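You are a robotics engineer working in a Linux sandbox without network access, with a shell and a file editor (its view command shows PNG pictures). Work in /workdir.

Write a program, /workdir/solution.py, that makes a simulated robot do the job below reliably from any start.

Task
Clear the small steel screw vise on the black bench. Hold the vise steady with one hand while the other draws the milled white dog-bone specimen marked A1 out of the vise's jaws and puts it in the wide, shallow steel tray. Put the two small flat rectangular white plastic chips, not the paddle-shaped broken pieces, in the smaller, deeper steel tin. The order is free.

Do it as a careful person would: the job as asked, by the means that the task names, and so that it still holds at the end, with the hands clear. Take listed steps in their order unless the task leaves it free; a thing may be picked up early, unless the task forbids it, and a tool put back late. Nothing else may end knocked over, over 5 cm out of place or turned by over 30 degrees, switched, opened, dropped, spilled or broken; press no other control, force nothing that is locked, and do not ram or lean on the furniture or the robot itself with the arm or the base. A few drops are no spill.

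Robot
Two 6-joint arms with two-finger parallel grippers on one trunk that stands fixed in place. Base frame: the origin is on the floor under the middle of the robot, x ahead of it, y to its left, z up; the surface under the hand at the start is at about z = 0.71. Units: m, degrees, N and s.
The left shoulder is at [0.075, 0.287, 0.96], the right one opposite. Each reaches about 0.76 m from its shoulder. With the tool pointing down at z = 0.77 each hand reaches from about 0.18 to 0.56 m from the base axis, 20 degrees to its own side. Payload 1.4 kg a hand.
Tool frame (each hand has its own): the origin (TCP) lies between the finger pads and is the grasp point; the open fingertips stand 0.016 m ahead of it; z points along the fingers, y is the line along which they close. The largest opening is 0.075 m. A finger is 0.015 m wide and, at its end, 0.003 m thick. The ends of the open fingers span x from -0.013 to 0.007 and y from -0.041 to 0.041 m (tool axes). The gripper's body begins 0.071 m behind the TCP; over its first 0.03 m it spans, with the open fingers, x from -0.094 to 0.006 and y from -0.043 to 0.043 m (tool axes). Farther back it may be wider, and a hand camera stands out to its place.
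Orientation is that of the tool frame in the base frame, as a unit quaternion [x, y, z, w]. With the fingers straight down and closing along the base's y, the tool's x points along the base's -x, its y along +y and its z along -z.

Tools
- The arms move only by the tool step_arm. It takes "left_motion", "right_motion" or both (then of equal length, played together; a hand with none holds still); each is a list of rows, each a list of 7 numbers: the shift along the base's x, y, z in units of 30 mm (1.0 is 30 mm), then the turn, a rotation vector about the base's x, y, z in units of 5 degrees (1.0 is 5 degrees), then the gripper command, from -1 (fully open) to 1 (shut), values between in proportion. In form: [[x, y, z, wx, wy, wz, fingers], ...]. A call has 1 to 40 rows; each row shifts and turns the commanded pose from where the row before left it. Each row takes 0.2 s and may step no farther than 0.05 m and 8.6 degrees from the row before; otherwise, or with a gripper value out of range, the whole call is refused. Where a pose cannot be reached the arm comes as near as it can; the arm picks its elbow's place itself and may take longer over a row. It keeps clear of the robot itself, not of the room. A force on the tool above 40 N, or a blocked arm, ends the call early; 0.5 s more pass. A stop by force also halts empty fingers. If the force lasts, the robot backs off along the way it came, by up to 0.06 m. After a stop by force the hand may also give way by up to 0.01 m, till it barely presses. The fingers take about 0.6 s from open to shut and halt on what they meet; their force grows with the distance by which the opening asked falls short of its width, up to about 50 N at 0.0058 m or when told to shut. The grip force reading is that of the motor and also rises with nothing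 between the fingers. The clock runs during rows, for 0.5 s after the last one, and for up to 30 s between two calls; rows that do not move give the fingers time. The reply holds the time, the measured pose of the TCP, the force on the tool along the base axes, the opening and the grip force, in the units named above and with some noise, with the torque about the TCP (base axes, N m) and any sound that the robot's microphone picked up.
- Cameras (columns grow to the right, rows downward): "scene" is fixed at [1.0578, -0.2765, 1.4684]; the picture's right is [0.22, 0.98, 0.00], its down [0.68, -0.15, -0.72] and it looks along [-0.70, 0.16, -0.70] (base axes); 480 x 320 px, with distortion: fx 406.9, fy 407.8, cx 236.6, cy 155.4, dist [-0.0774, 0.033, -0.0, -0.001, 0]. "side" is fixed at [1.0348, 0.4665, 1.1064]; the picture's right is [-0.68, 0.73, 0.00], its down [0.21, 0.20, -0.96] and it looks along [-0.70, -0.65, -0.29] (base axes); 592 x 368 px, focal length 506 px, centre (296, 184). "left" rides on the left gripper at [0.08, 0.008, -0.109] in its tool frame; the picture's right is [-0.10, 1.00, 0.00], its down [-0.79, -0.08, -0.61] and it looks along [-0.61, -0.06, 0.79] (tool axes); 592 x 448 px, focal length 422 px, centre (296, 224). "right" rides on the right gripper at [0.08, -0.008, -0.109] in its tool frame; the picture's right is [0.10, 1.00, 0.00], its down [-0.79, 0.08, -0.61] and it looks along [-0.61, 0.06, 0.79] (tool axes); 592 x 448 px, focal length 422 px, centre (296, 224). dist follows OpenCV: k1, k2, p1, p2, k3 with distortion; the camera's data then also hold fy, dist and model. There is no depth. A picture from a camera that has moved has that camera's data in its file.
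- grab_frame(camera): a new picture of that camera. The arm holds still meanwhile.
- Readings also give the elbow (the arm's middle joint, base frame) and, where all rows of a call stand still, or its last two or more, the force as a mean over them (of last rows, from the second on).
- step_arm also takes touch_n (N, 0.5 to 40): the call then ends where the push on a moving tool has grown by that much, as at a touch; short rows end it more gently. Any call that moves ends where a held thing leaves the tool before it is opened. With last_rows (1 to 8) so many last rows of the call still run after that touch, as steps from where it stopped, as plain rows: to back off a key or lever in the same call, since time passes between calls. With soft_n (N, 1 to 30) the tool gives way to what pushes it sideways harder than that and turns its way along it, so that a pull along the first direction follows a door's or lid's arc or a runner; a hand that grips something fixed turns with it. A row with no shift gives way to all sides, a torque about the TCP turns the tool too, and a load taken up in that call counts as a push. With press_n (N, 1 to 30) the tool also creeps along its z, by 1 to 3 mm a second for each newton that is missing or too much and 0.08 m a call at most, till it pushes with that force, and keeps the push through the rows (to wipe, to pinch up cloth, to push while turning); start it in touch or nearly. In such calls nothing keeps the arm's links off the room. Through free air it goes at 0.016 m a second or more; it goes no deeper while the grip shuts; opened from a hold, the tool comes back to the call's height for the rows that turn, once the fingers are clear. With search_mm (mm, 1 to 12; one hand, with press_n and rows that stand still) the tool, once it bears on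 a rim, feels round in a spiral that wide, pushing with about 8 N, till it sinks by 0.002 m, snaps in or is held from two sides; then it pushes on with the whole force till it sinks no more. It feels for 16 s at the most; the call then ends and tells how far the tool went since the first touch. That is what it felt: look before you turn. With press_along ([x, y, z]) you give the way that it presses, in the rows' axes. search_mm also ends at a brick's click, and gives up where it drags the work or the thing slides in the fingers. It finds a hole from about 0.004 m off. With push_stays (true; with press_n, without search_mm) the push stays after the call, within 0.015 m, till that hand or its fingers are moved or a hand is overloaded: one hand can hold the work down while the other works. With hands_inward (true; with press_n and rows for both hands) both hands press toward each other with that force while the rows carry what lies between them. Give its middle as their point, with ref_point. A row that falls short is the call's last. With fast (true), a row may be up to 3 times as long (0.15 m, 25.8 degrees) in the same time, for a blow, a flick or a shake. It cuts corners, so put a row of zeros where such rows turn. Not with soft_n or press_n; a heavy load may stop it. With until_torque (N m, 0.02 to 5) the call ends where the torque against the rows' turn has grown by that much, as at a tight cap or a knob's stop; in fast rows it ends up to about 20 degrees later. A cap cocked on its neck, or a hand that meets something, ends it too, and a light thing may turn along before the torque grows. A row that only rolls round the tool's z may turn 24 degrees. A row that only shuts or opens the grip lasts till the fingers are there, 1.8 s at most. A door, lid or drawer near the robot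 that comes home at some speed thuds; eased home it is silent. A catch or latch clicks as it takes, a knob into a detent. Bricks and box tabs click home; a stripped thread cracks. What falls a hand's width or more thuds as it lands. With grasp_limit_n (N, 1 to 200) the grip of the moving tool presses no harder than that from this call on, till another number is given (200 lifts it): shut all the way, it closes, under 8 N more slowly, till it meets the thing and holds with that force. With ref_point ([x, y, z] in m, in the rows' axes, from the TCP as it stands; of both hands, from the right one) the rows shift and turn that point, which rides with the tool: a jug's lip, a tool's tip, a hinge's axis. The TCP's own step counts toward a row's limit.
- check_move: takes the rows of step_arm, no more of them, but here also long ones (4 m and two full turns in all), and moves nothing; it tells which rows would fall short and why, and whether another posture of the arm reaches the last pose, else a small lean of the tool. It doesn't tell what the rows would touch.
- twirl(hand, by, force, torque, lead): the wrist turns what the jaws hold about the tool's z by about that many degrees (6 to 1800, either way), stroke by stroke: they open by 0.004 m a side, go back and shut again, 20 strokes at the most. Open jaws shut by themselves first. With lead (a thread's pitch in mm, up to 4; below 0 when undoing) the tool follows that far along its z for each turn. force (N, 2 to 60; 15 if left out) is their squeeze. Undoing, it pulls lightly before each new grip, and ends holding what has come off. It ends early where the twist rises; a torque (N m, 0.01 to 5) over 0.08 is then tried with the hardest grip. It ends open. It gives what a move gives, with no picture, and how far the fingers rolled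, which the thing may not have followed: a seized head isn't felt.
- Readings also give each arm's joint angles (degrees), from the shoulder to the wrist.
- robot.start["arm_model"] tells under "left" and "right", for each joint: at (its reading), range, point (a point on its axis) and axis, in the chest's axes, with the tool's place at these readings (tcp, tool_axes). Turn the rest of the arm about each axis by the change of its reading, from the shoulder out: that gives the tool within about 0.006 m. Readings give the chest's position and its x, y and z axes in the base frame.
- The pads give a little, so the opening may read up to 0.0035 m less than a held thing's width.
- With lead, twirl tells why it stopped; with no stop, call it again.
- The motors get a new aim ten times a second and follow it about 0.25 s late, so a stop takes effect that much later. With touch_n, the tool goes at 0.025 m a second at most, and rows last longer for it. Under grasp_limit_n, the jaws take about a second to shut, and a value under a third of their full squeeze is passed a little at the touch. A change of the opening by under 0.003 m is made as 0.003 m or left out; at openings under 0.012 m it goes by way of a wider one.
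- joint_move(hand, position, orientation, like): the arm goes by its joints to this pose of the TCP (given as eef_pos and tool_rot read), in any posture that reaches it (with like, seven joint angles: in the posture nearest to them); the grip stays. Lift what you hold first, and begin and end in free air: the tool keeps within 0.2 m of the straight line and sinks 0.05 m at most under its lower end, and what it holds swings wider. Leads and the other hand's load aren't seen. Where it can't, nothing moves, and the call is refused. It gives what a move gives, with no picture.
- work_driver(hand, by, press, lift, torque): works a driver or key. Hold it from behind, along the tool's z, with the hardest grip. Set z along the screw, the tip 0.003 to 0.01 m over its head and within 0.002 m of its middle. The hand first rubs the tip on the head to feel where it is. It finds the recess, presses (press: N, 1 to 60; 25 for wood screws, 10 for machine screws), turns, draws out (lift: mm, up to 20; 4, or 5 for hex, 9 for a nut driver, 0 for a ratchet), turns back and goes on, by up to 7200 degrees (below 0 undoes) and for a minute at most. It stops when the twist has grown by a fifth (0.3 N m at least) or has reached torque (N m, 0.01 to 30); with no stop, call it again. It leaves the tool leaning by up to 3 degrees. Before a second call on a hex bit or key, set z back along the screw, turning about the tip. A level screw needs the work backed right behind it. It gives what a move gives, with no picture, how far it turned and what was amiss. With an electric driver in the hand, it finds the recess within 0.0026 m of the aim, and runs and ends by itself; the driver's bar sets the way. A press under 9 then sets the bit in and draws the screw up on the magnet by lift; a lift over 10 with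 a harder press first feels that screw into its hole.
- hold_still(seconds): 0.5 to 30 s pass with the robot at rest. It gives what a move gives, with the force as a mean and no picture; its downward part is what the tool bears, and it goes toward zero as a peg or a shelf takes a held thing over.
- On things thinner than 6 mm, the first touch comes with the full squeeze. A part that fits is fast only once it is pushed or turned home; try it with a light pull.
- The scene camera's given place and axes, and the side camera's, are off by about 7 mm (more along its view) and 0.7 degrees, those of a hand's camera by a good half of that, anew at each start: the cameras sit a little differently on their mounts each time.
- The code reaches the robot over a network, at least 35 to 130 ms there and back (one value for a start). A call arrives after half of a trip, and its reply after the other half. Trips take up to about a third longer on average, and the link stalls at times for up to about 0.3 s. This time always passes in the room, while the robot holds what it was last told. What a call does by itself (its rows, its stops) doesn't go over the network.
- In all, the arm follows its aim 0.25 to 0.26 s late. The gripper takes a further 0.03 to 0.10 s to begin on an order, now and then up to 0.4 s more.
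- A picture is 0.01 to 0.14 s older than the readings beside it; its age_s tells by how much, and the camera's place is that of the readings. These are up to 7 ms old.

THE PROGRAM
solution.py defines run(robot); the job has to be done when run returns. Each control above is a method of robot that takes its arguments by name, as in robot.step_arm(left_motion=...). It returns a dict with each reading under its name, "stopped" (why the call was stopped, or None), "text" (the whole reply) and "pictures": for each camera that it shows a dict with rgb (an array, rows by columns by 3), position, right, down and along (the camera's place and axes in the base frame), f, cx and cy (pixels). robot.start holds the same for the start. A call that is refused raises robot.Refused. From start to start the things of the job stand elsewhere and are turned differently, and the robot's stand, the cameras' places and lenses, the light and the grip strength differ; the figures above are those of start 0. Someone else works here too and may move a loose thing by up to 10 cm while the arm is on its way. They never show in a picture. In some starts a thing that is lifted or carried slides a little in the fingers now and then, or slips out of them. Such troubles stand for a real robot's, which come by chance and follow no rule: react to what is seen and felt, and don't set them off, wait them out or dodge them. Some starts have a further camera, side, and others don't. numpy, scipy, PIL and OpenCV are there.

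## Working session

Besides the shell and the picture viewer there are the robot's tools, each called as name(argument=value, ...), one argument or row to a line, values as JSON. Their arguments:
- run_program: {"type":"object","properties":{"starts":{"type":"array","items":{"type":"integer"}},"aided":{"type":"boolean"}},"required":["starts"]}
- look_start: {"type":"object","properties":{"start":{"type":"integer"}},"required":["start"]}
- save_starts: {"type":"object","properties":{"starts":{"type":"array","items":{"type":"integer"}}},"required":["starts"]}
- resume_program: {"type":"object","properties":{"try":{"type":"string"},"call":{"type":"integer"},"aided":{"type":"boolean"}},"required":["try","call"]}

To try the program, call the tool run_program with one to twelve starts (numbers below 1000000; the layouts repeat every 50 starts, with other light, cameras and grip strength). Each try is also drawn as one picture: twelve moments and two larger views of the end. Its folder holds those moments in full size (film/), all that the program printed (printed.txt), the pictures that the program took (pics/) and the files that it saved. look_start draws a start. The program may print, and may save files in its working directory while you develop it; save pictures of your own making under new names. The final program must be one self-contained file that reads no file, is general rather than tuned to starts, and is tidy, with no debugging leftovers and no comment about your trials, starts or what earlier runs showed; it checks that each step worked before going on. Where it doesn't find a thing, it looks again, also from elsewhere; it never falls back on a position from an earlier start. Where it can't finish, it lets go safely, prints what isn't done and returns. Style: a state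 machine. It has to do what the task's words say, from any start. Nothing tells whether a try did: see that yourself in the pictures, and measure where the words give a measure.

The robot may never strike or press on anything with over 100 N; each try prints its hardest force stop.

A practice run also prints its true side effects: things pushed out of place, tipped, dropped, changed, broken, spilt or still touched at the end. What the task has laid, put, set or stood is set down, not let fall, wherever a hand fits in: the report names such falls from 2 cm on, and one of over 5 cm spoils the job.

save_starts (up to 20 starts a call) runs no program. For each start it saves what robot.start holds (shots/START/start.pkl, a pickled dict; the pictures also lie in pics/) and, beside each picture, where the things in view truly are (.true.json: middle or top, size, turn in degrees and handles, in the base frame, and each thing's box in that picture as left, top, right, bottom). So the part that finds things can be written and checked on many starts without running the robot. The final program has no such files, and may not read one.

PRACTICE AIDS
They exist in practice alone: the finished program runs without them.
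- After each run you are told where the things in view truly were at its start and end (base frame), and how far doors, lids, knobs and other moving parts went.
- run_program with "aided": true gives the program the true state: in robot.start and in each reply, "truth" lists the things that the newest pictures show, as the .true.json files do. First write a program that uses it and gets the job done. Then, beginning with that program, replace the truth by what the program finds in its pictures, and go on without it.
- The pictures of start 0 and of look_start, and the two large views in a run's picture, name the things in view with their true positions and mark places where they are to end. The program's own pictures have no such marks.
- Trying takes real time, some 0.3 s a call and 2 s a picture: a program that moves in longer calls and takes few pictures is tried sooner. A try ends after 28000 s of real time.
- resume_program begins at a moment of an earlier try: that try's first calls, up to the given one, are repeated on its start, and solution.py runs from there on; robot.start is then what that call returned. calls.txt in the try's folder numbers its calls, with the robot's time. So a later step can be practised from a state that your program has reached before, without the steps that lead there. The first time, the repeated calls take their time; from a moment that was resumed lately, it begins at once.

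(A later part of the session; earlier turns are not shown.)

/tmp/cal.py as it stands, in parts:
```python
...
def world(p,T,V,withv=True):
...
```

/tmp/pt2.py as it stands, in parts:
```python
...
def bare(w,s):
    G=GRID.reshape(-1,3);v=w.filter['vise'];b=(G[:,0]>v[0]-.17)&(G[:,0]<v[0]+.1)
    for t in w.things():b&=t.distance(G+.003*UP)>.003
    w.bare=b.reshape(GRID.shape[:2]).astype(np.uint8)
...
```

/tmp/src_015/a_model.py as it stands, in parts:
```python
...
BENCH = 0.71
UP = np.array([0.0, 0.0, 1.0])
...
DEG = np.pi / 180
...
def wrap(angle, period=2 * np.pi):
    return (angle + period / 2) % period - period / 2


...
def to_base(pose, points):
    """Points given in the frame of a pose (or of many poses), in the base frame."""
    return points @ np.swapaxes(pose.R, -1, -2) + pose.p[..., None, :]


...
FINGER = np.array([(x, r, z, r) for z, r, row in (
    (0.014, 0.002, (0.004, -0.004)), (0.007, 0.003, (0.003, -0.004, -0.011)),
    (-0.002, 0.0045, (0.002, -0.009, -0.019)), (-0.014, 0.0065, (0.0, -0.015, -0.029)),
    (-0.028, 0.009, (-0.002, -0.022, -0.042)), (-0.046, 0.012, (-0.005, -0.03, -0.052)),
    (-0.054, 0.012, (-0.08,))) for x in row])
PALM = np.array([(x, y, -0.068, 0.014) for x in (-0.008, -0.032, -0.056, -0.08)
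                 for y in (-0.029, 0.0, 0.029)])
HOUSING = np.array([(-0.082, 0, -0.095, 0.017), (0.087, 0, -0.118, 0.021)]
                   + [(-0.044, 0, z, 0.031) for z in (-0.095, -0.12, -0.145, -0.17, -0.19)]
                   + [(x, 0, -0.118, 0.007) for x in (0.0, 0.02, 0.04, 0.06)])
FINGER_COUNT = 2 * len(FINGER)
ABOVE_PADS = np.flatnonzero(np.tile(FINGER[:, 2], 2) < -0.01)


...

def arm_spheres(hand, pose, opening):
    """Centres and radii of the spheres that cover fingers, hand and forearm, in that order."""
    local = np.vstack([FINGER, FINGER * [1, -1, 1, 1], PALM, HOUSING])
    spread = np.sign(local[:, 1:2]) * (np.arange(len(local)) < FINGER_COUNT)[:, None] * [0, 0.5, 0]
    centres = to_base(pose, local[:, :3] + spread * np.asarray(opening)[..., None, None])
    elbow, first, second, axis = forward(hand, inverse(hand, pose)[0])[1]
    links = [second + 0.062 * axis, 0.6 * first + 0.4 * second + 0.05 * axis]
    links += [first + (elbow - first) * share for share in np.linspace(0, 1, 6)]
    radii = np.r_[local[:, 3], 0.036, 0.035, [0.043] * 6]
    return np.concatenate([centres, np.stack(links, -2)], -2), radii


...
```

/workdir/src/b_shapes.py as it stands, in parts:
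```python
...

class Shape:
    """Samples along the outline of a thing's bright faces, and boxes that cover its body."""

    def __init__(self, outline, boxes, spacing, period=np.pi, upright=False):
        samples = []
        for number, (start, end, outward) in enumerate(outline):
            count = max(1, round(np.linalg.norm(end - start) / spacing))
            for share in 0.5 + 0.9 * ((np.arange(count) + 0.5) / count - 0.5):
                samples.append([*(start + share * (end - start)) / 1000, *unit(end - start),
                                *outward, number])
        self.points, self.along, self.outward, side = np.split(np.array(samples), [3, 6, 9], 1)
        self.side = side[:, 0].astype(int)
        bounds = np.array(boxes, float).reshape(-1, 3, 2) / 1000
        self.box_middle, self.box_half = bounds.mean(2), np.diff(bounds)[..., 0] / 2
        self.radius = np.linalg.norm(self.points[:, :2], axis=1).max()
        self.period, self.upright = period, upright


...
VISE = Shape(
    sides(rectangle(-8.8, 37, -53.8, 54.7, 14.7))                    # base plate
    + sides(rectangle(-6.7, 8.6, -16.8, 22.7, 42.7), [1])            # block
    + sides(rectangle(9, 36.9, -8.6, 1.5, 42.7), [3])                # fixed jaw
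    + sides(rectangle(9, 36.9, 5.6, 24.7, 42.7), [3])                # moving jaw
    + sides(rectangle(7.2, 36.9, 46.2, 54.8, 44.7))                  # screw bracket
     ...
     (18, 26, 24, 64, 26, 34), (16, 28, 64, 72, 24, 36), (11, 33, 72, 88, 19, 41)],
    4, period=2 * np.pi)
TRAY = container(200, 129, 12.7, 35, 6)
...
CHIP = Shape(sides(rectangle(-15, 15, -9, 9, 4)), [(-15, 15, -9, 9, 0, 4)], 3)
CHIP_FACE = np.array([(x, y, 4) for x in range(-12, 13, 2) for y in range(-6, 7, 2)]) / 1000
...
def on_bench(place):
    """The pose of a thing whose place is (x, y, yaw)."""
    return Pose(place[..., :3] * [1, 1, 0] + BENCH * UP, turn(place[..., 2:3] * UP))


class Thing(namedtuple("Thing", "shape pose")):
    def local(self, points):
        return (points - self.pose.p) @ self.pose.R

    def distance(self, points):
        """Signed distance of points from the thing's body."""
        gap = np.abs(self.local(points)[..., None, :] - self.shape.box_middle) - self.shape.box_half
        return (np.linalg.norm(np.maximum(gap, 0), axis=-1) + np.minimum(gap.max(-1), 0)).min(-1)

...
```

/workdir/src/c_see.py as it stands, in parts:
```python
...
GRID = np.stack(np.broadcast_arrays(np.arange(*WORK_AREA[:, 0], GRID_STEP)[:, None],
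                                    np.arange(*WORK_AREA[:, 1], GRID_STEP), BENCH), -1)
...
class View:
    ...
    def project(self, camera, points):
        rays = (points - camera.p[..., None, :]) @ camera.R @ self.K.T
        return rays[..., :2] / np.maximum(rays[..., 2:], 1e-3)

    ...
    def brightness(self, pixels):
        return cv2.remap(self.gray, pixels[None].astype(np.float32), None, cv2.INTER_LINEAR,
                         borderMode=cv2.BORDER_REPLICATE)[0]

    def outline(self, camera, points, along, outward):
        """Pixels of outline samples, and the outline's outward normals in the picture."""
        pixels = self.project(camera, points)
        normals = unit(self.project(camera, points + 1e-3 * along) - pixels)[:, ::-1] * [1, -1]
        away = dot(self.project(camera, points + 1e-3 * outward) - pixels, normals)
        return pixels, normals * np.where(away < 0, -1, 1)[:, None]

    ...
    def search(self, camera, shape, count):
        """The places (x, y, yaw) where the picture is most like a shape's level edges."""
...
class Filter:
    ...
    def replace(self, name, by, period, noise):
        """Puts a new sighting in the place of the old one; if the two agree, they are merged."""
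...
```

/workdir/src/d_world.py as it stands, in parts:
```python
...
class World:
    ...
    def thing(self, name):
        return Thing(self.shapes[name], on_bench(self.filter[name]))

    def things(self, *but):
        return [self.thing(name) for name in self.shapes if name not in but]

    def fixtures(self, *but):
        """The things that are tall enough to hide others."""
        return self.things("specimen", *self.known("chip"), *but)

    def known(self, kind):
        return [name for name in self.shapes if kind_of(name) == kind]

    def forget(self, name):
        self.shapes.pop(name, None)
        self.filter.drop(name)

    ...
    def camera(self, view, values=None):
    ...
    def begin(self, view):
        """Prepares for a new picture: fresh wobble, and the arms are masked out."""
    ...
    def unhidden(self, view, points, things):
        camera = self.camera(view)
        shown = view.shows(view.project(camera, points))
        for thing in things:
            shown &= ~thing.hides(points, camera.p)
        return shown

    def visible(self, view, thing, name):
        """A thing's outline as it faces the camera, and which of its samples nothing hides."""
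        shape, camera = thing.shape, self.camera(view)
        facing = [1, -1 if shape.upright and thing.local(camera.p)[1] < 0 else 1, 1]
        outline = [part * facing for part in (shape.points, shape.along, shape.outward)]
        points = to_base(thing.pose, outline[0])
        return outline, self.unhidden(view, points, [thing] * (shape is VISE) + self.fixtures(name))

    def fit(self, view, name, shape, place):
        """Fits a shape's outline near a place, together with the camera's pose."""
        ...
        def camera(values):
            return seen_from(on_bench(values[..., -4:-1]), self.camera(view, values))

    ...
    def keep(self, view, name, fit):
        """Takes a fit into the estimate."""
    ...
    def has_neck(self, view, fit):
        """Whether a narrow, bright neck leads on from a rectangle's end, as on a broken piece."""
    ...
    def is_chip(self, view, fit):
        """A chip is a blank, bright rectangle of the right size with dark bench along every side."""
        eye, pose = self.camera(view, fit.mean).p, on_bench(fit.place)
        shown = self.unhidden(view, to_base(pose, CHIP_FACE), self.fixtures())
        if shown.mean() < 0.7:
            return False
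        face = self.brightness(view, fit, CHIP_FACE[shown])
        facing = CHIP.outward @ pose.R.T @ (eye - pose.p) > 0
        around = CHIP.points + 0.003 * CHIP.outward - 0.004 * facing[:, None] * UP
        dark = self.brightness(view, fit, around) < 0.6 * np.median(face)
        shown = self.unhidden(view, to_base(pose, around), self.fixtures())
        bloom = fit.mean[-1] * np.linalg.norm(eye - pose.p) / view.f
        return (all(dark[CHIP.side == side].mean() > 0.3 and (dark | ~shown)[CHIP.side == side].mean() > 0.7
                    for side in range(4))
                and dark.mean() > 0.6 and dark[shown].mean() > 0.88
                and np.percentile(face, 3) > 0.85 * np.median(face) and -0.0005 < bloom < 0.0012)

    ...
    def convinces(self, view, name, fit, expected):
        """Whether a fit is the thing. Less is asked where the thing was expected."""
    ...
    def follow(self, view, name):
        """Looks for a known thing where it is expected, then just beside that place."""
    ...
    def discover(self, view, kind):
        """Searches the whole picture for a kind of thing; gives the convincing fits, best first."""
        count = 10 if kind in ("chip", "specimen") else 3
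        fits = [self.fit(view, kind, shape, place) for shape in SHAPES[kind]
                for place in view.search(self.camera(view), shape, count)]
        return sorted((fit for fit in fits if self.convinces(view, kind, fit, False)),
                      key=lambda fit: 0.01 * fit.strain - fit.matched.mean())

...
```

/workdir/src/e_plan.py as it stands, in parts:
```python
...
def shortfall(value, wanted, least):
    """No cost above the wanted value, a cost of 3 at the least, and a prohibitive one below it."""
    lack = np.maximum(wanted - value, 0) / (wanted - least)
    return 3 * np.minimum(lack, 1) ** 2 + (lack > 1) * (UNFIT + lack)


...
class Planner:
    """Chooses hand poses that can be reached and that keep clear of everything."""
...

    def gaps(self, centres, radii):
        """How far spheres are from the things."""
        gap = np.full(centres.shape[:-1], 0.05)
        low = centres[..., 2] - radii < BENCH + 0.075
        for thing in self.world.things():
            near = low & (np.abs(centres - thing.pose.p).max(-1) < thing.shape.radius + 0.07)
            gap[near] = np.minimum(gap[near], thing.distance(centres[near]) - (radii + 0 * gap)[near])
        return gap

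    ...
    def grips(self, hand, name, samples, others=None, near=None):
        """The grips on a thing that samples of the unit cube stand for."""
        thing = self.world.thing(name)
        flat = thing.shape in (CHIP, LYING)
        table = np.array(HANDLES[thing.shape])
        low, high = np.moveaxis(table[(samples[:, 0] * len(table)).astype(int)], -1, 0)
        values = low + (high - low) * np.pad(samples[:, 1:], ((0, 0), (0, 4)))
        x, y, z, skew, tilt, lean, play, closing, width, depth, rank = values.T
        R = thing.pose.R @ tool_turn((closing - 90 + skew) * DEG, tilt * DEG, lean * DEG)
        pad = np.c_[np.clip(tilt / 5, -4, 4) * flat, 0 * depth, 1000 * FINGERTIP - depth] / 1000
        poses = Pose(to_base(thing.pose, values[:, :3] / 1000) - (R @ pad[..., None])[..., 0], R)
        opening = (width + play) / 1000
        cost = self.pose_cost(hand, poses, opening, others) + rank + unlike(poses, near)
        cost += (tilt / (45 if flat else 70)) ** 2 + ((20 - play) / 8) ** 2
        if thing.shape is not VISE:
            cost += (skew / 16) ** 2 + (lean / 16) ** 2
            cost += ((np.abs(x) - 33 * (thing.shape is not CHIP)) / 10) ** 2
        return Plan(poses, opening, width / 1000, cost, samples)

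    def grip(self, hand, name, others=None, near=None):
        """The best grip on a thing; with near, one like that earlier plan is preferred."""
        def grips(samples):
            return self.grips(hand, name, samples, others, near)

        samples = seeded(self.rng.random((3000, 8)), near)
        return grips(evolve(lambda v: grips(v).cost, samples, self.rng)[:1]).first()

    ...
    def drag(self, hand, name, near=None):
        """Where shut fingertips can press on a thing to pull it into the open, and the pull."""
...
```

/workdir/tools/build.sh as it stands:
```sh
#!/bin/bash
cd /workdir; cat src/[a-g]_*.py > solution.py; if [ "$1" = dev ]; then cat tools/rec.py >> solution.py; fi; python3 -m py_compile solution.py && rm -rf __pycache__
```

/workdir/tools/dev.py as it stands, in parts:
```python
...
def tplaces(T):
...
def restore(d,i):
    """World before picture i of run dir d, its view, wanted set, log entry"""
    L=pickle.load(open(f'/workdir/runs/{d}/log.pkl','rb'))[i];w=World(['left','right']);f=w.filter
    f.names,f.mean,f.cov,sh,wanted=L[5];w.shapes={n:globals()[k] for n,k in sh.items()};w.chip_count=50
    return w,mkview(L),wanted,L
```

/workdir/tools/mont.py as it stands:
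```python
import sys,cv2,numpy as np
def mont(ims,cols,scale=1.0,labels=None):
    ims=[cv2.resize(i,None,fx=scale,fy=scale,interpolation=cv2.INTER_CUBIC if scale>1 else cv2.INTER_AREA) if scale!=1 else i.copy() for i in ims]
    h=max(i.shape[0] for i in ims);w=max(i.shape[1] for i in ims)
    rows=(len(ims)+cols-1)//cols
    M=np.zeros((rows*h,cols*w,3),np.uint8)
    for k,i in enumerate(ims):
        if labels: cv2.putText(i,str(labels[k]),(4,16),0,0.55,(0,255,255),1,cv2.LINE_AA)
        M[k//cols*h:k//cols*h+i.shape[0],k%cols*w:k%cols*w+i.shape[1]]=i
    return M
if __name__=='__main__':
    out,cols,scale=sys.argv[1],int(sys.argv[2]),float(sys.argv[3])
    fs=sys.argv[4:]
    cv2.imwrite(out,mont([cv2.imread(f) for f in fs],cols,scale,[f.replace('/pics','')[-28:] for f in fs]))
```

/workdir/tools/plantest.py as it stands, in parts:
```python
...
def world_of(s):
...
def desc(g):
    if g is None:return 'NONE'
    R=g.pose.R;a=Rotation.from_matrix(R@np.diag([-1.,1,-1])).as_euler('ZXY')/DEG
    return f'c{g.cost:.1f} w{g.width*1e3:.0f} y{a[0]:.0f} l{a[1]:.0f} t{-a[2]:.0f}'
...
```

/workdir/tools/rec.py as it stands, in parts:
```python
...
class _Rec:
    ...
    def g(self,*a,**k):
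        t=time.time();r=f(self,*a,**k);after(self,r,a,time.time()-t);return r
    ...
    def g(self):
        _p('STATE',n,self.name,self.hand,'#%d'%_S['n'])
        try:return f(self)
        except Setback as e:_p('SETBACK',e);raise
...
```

```bash
cd /workdir; python3 - <<'EOF'
import re
def sub(f,a,b):
    s=open(f).read();assert s.count(a)==1,(f,a,s.count(a));open(f,'w').write(s.replace(a,b))
sub('src/d_world.py','''        outline = [part * facing for part in (shape.points, shape.along, shape.outward)]
''','''        outline = [part * facing for part in (shape.points, shape.along, shape.outward)]
        if shape is CHIP:
            # A wall that faces the camera may be bright or dark, so its middle stands for it.
            outline[0] -= np.outer(shape.outward @ thing.local(camera.p) > 0, 0.002 * UP)
''')
sub('src/d_world.py','np.percentile(face, 3) > 0.85 * np.median(face) and -0.0005 < bloom < 0.0012','np.percentile(face, 3) > 0.8 * np.median(face) and -0.0007 < bloom < 0.0012')
EOF
cd tools; time python3 chipeval.py '015*' '016*' 2>&1 | tail -40; python3 - <<'EOF'
exec(open('/workdir/tools/dev.py').read())
w,v,wanted,L=restore('016_start21',14);print(tplaces(L[3]),w.filter['vise'])
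EOF
```

```text
miss 015_start21 13 [0.59  0.105 2.845]
miss 015_start21 57 [0.462 0.097 1.396]
miss 015_start25 11 [ 0.623 -0.011  0.733]
miss 015_start25 24 [ 0.62  -0.008  0.733]
miss 015_start25 33 [ 0.622 -0.009  0.733]
miss 015_start3 18 [0.598 0.131 1.065]
FALSE 016_start21 11 [0.704 0.063 1.65 ] 0.81
miss 016_start23 10 [0.523 0.127 2.601]
FALSE 016_start25 3 [0.518 0.207 0.104] 1.00
miss 016_start25 3 [0.505 0.185 0.087]
FALSE 016_start25 4 [0.52  0.213 0.129] 1.00
miss 016_start25 4 [0.505 0.185 0.087]
miss 016_start25 8 [ 0.624 -0.012  0.768]
miss 016_start3 22 [0.598 0.131 1.065]
miss 016_start3 25 [0.598 0.131 1.065]
miss 016_start3 26 [0.595 0.13  0.908]
miss 016_start3 28 [0.595 0.13  0.908]
miss 016_start3 30 [0.595 0.13  0.908]
miss 016_start3 31 [0.595 0.13  0.908]
FALSE 016_start3 34 [0.701 0.115 1.633] 0.92
miss 016_start3 34 [0.595 0.13  0.908]
miss 016_start3 45 [0.595 0.13  0.908]
miss 016_start3 47 [0.595 0.13  0.908]
miss 016_start3 48 [0.595 0.13  0.908]
miss 016_start3 92 [0.595 0.13  0.908]
miss 016_start3 93 [0.595 0.13  0.908]
miss 016_start3 94 [0.595 0.13  0.908]
miss 016_start3 97 [0.595 0.13  0.908]
FALSE 016_start3 99 [0.667 0.122 1.561] 0.88
FALSE 016_start3 100 [0.701 0.111 1.645] 0.84
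miss 016_start3 100 [0.595 0.13  0.908]
Counter({'hit': 101, 'miss': 25, 'false': 6}) bloom [-0.647 -0.391  0.216  0.743  1.03 ]
[('vise', array([ 0.557, -0.003,  0.   ])), ('specimen', array([ 0.669, -0.003, -0.07 ])), ('tray', array([ 0.476, -0.237,  2.147])), ('chip', array([0.462, 0.097, 1.396])), ('tin', array([ 0.467,  0.343, -0.942])), ('chip', array([0.59 , 0.105, 2.845]))] [ 0.56  -0.016  6.273]
real	1m19.821s
user	1m19.173s
sys	0m0.747s
```

```bash
cd /workdir; cat > tools/crop.py <<'EOF'
# crop.py run pic x y [run pic x y ...] -> v/a.png with chip fits drawn
exec(open('/workdir/tools/dev.py').read())
A=sys.argv[1:];ims=[]
for d,i,x,y in zip(A[::4],A[1::4],A[2::4],A[3::4]):
    w,v,wanted,L=restore(d,int(i));w.begin(v);t=np.array([float(x),float(y)])
    for n in ('tray','vise','tin'):
        if not(n in w.shapes and w.follow(v,n)):
            for fit in w.discover(v,n)[:1]:w.keep(v,n,fit)
    u=v.project(w.camera(v),np.r_[t,BENCH][None])[0];Z=4;R=45
    M=np.array([[Z,0,Z*(R-u[0])],[0,Z,Z*(R-u[1])]]);im=cv2.warpAffine(np.ascontiguousarray(v.rgb[...,::-1]),M,(2*R*Z,2*R*Z))
    P=[p for p in v.search(w.camera(v),CHIP,10) if np.hypot(*(p[:2]-t))<.02]
    for p in P[:1]:
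        f=w.fit(v,'chip',CHIP,p)
        if f is None:continue
        cam=w.camera(v,f.mean);th=Thing(CHIP,on_bench(f.place));o,_=w.visible(v,th,'')
        for q,s,m in zip(v.project(cam,to_base(th.pose,o[0])),f.shown,f.matched):
            cv2.circle(im,tuple(int(a) for a in M@np.r_[q,1]),2,(0,220,0) if m else (0,0,255) if s else (255,0,0),-1)
        eye,pose=cam.p,th.pose
        shown=w.unhidden(v,to_base(pose,CHIP_FACE),w.fixtures());face=w.brightness(v,f,CHIP_FACE[shown]) if shown.any() else np.ones(1)
        cv2.putText(im,'s%.2f sh%.2f p%.2f b%.2f n%d %s'%(f.score,f.shown.mean(),np.percentile(face,3)/np.median(face),1e3*f.mean[-1]*np.linalg.norm(eye-pose.p)/v.f,w.has_neck(v,f),w.convinces(v,'chip',f,False)),(2,350),0,.5,(0,255,255),1)
    cv2.putText(im,f'{d} {i} n{len(P)}',(2,15),0,.5,(0,255,255),1);ims.append(im)
while len(ims)%4:ims.append(0*ims[0])
cv2.imwrite('/workdir/v/a.png',np.vstack([np.hstack(ims[k:k+4]) for k in range(0,len(ims),4)]))
EOF
python3 tools/crop.py 016_start21 11 .704 .063 016_start3 34 .701 .115 016_start3 99 .667 .122 016_start3 100 .701 .111 016_start21 14 .664 -.067 016_start3 22 .6 .123 016_start3 26 .597 .123 016_start3 28 .597 .123 016_start3 30 .597 .123 016_start3 92 .597 .123 016_start23 10 .523 .127 016_start25 8 .624 -.012
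```

```text
(no output)
```

View /workdir/v/a.png

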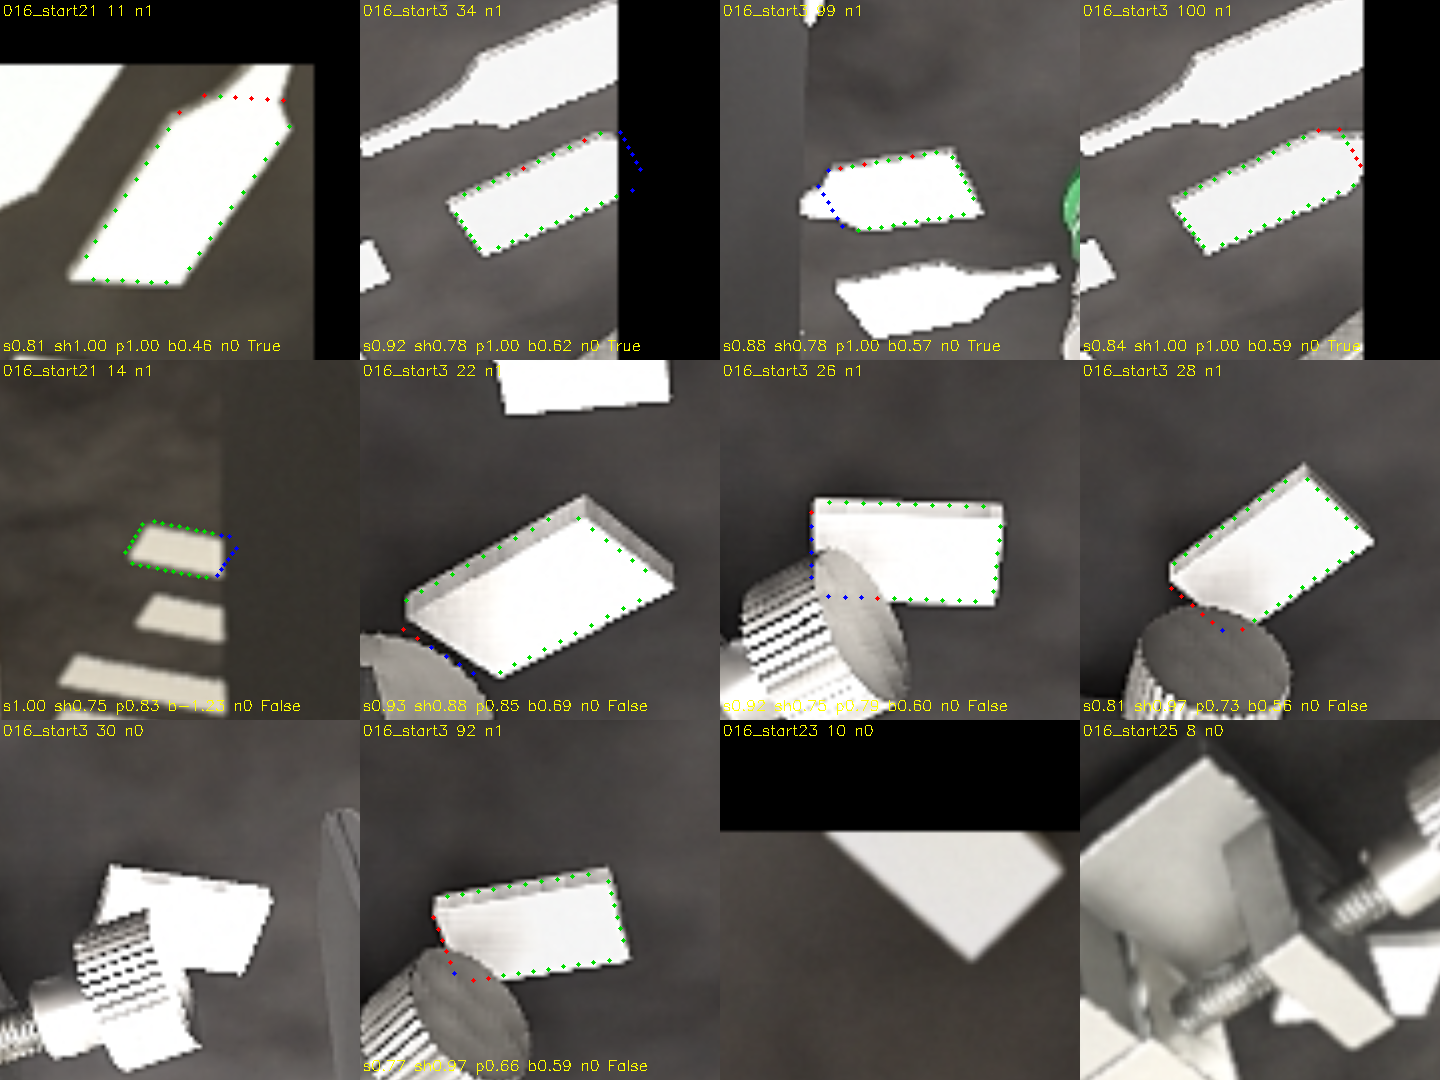

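```bash
cd /workdir; cat > tools/ed.py <<'EOF'
def sub(f,a,b):
    f='/workdir/src/'+f if '/' not in f else f
    s=open(f).read();assert s.count(a)==1,(f,a,s.count(a));open(f,'w').write(s.replace(a,b))
EOF
python3 - <<'EOF'
exec(open('/workdir/tools/ed.py').read())
sub('d_world.py','''        if shown.mean() < 0.7:
            return False
        face =''','''        if shown.mean() < 0.7 or not self.unhidden(view, to_base(pose, CHIP_FACE * [2.5, 1.5, 1]), []).all():
            return False
        face =''')
sub('d_world.py','np.percentile(face, 3) > 0.8 * np.median(face)','np.percentile(face, 3) > 0.6 * np.median(face)')
EOF
cd tools; (python3 chipeval.py '015*' '016*' > /tmp/e1.txt 2>&1 &  python3 chipeval.py '00[789]*' '010*' '01[1-4]*' '017*' > /tmp/e2.txt 2>&1; wait); tail -40 /tmp/e1.txt; grep -v miss /tmp/e2.txt | tail -20; tail -1 /tmp/e2.txt
```

```text
miss 015_start21 8 [0.462 0.097 1.396]
miss 015_start21 45 [0.59  0.105 2.845]
miss 015_start21 56 [0.462 0.097 1.396]
miss 015_start21 57 [0.462 0.097 1.396]
miss 015_start23 5 [ 0.463  0.113 -0.698]
miss 015_start23 6 [0.523 0.127 2.601]
miss 015_start23 12 [0.523 0.127 2.601]
miss 015_start25 11 [ 0.623 -0.011  0.733]
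miss 015_start25 24 [ 0.62  -0.008  0.733]
miss 015_start25 33 [ 0.622 -0.009  0.733]
miss 015_start3 13 [ 0.584  0.179 -1.082]
miss 015_start3 14 [0.598 0.131 1.065]
miss 015_start3 18 [0.598 0.131 1.065]
miss 016_start21 10 [0.59  0.105 2.845]
miss 016_start23 9 [0.523 0.127 2.601]
miss 016_start23 10 [0.523 0.127 2.601]
miss 016_start23 17 [ 0.463  0.113 -0.698]
miss 016_start23 21 [ 0.463  0.113 -0.698]
FALSE 016_start25 3 [0.518 0.207 0.104] 1.00
miss 016_start25 3 [0.505 0.185 0.087]
FALSE 016_start25 4 [0.52  0.213 0.129] 1.00
miss 016_start25 4 [0.505 0.185 0.087]
miss 016_start25 8 [ 0.624 -0.012  0.768]
miss 016_start3 7 [ 0.584  0.179 -1.082]
miss 016_start3 22 [0.598 0.131 1.065]
miss 016_start3 25 [0.598 0.131 1.065]
miss 016_start3 30 [0.595 0.13  0.908]
miss 016_start3 34 [0.595 0.13  0.908]
miss 016_start3 36 [0.595 0.13  0.908]
miss 016_start3 45 [0.595 0.13  0.908]
miss 016_start3 47 [0.595 0.13  0.908]
miss 016_start3 93 [0.595 0.13  0.908]
miss 016_start3 94 [0.595 0.13  0.908]
miss 016_start3 100 [0.595 0.13  0.908]
miss 016_start3 102 [0.595 0.13  0.908]
Counter({'hit': 84, 'miss': 33, 'false': 2}) bloom [-0.647 -0.256  0.237  0.694  0.858]
    return _quantile_unchecked(
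        a, q, axis, out, overwrite_input, method, keepdims, weights)
    return _ureduce(a,
                    func=_quantile_ureduce_func,
    ...<5 lines>...
                    overwrite_input=overwrite_input,
                    method=method)
    r = func(a, **kwargs)
    result = _quantile(arr,
                       quantiles=q,
    ...<2 lines>...
                       out=out,
                       weights=wgt)
    slices_having_nans = np.isnan(arr[-1, ...])
                                  ~~~^^^^^^^^^
IndexError: index -1 is out of bounds for axis 0 with size 0
IndexError: index -1 is out of bounds for axis 0 with size 0
```

```bash
cd /workdir; python3 - <<'EOF'
exec(open('/workdir/tools/ed.py').read())
sub('a_model.py','''    def __init__(self, outline, boxes, spacing, period=np.pi, upright=False):''','''    def __init__(self, outline, boxes, spacing, period=np.pi, upright=False, margins=0):''') if 'class Shape' in open('src/a_model.py').read() else sub('b_shapes.py','''    def __init__(self, outline, boxes, spacing, period=np.pi, upright=False):''','''    def __init__(self, outline, boxes, spacing, period=np.pi, upright=False, margins=0):''')
sub('b_shapes.py','''        self.period, self.upright = period, upright
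''','''        self.period, self.upright, self.margins = period, upright, np.array(margins) / 1000
''')
sub('b_shapes.py','''    4, period=2 * np.pi)''','''    4, period=2 * np.pi, margins=[0] * 8 + [3])                      # a touch would turn the knob''')
sub('b_shapes.py','''        """Signed distance of points from the thing's body."""''','''        """Signed distance of points from the thing's body and its margins."""''')
sub('b_shapes.py','''        return (np.linalg.norm(np.maximum(gap, 0), axis=-1) + np.minimum(gap.max(-1), 0)).min(-1)''','''        gap = np.linalg.norm(np.maximum(gap, 0), axis=-1) + np.minimum(gap.max(-1), 0)
        return (gap - self.shape.margins).min(-1)''')
sub('e_plan.py','''    def gaps(self, centres, radii):''','''    def gaps(self, centres, radii, *but):''')
sub('e_plan.py','''        for thing in self.world.things():
            near = low''','''        for thing in self.world.things(*but):
            near = low''')
sub('e_plan.py','''        if thing.shape is not VISE:
            cost += (skew / 16) ** 2 + (lean / 16) ** 2
''','''        if thing.shape is not VISE:
            shut = to_base(poses, finger_centres(width / 1000))
            cost += shortfall(self.gaps(shut, FINGERS[:, 3], name).min(1), 0.008, 0.002)
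            cost += (skew / 16) ** 2 + (lean / 16) ** 2
''')
sub('a_model.py','''FINGER_COUNT = 2 * len(FINGER)
ABOVE_PADS = np.flatnonzero(np.tile(FINGER[:, 2], 2) < -0.01)
''','''FINGERS = np.vstack([FINGER, FINGER * [1, -1, 1, 1]])
FINGER_COUNT = len(FINGERS)
ABOVE_PADS = np.flatnonzero(FINGERS[:, 2] < -0.01)
''')
sub('a_model.py','''def arm_spheres(hand, pose, opening):
    """Centres and radii of the spheres that cover fingers, hand and forearm, in that order."""
    local = np.vstack([FINGER, FINGER * [1, -1, 1, 1], PALM, HOUSING])
    spread = np.sign(local[:, 1:2]) * (np.arange(len(local)) < FINGER_COUNT)[:, None] * [0, 0.5, 0]
    centres = to_base(pose, local[:, :3] + spread * np.asarray(opening)[..., None, None])
''','''def finger_centres(pose, opening):
    spread = np.sign(FINGERS[:, 1:2]) * [0, 0.5, 0] * np.asarray(opening)[..., None, None]
    return to_base(pose, FINGERS[:, :3] + spread)


def arm_spheres(hand, pose, opening):
    """Centres and radii of the spheres that cover fingers, hand and forearm, in that order."""
    body = np.vstack([PALM, HOUSING])
''')
sub('a_model.py','''    radii = np.r_[local[:, 3], 0.036, 0.035, [0.043] * 6]
    return np.concatenate([centres, np.stack(links, -2)], -2), radii
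''','''    centres = [finger_centres(pose, opening), to_base(pose, body[:, :3]), np.stack(links, -2)]
    return np.concatenate(centres, -2), np.r_[FINGERS[:, 3], body[:, 3], 0.036, 0.035, [0.043] * 6]
''')
sub('e_plan.py','shut = to_base(poses, finger_centres(width / 1000))','shut = finger_centres(poses, width / 1000)')
EOF
cat > tools/chiptest.py <<'EOF'
exec(open('/workdir/tools/plantest.py').read().split("if __name__")[0])
for s in map(int,sys.argv[1:]):
    w=world_of(s);P=Planner(w);V=w.filter['vise'];P.crowded_from=V[0]+.1;w.forget('specimen');w.bare[:]=1;w.bare[GRID[...,0]>V[0]+.09]=0
    for th in w.fixtures():w.bare[th.distance(GRID+[0,0,.02])<.012]=0
    out=f'{s} V{np.round(V[:2]*1e3)}'
    for n in w.known('chip'):
        c=w.filter[n];g=P.grip('left',n)
        if g.cost<2:out+=' | c%.1f'%g.cost;continue
        out+=f' | rel({(c[0]-V[0])*1e3:.0f},{(c[1]-V[1])*1e3:.0f},{wrap(c[2],np.pi)/DEG:.0f})'+' L '+desc(g)
        if g.cost>4:d=P.drag('left',n);out+=' drag '+desc(d)+str(np.round(d.pull[:2]*1e3))+' R %.1f'%P.grip('right',n).cost
    print(out,flush=True)
EOF
(python3 tools/chiptest.py $(seq 0 14) > /tmp/e1.txt 2>&1 & python3 tools/chiptest.py $(seq 15 29) > /tmp/e2.txt 2>&1; wait); cat /tmp/e1.txt /tmp/e2.txt
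```

```text
0 V[557. -53.] | c0.2 | c0.0
1 V[507.  -3.] | c0.0 | c0.8
2 V[557.  -3.] | c0.1 | c1.6
3 V[557.  47.] | rel(41,84,61) L c71.6 w30 y-25 l0 t27 drag c3.7 w0 y27 l-19 t15[-66.  28.] R 78.2 | c0.4
4 V[507.  -3.] | c0.0 | c0.1
5 V[607.  -3.] | c0.2 | rel(85,-12,7) L c111.2 w18 y-8 l0 t62 drag c46.5 w0 y-4 l-14 t51[-20.  39.] R 77.1
6 V[507.  -3.] | c0.3 | c0.2
7 V[557. -53.] | c0.1 | c0.0
8 V[557.  47.] | c0.8 | c0.2
9 V[557.  -3.] | c0.1 | c0.0
10 V[507.  -3.] | c0.5 | c0.2
11 V[557.  -3.] | c0.2 | c0.3
12 V[507.  -3.] | c0.1 | c0.5
13 V[557.  -3.] | c0.2 | c0.2
14 V[557.  -3.] | c0.1 | rel(93,198,-18) L c3.1 w18 y-20 l0 t29
15 V[507.  -3.] | c0.1 | c0.3
16 V[557. -53.] | c1.5 | c0.0
17 V[507. -53.] | c0.0 | c1.0
18 V[557.  47.] | c0.2 | c0.1
19 V[557.  -3.] | c0.2 | c1.2
20 V[557. -53.] | c0.1 | c0.2
21 V[557.  -3.] | c0.1 | rel(33,108,-17) L c71.3 w18 y-16 l0 t23 drag c1.7 w0 y-11 l-0 t25[-17.  27.] R 72.6
22 V[507.  -3.] | c0.0 | c0.0
23 V[607.  47.] | c0.0 | c0.0
24 V[607. -53.] | c0.2 | c0.2
25 V[557. -53.] | c0.0 | rel(67,41,44) L c71.6 w30 y-36 l0 t40 drag c6.0 w0 y-20 l-11 t40[-7. 80.] R 70.2
26 V[557.  47.] | c0.1 | c1.9
27 V[557.  -3.] | c0.6 | rel(-9,105,-26) L c3.3 w18 y-41 l0 t16
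28 V[507.  47.] | c0.2 | c0.2
29 V[557.  47.] | c0.0 | c0.0
```

```bash
cd /workdir; tools/build.sh dev
```

```text
(no output)
```

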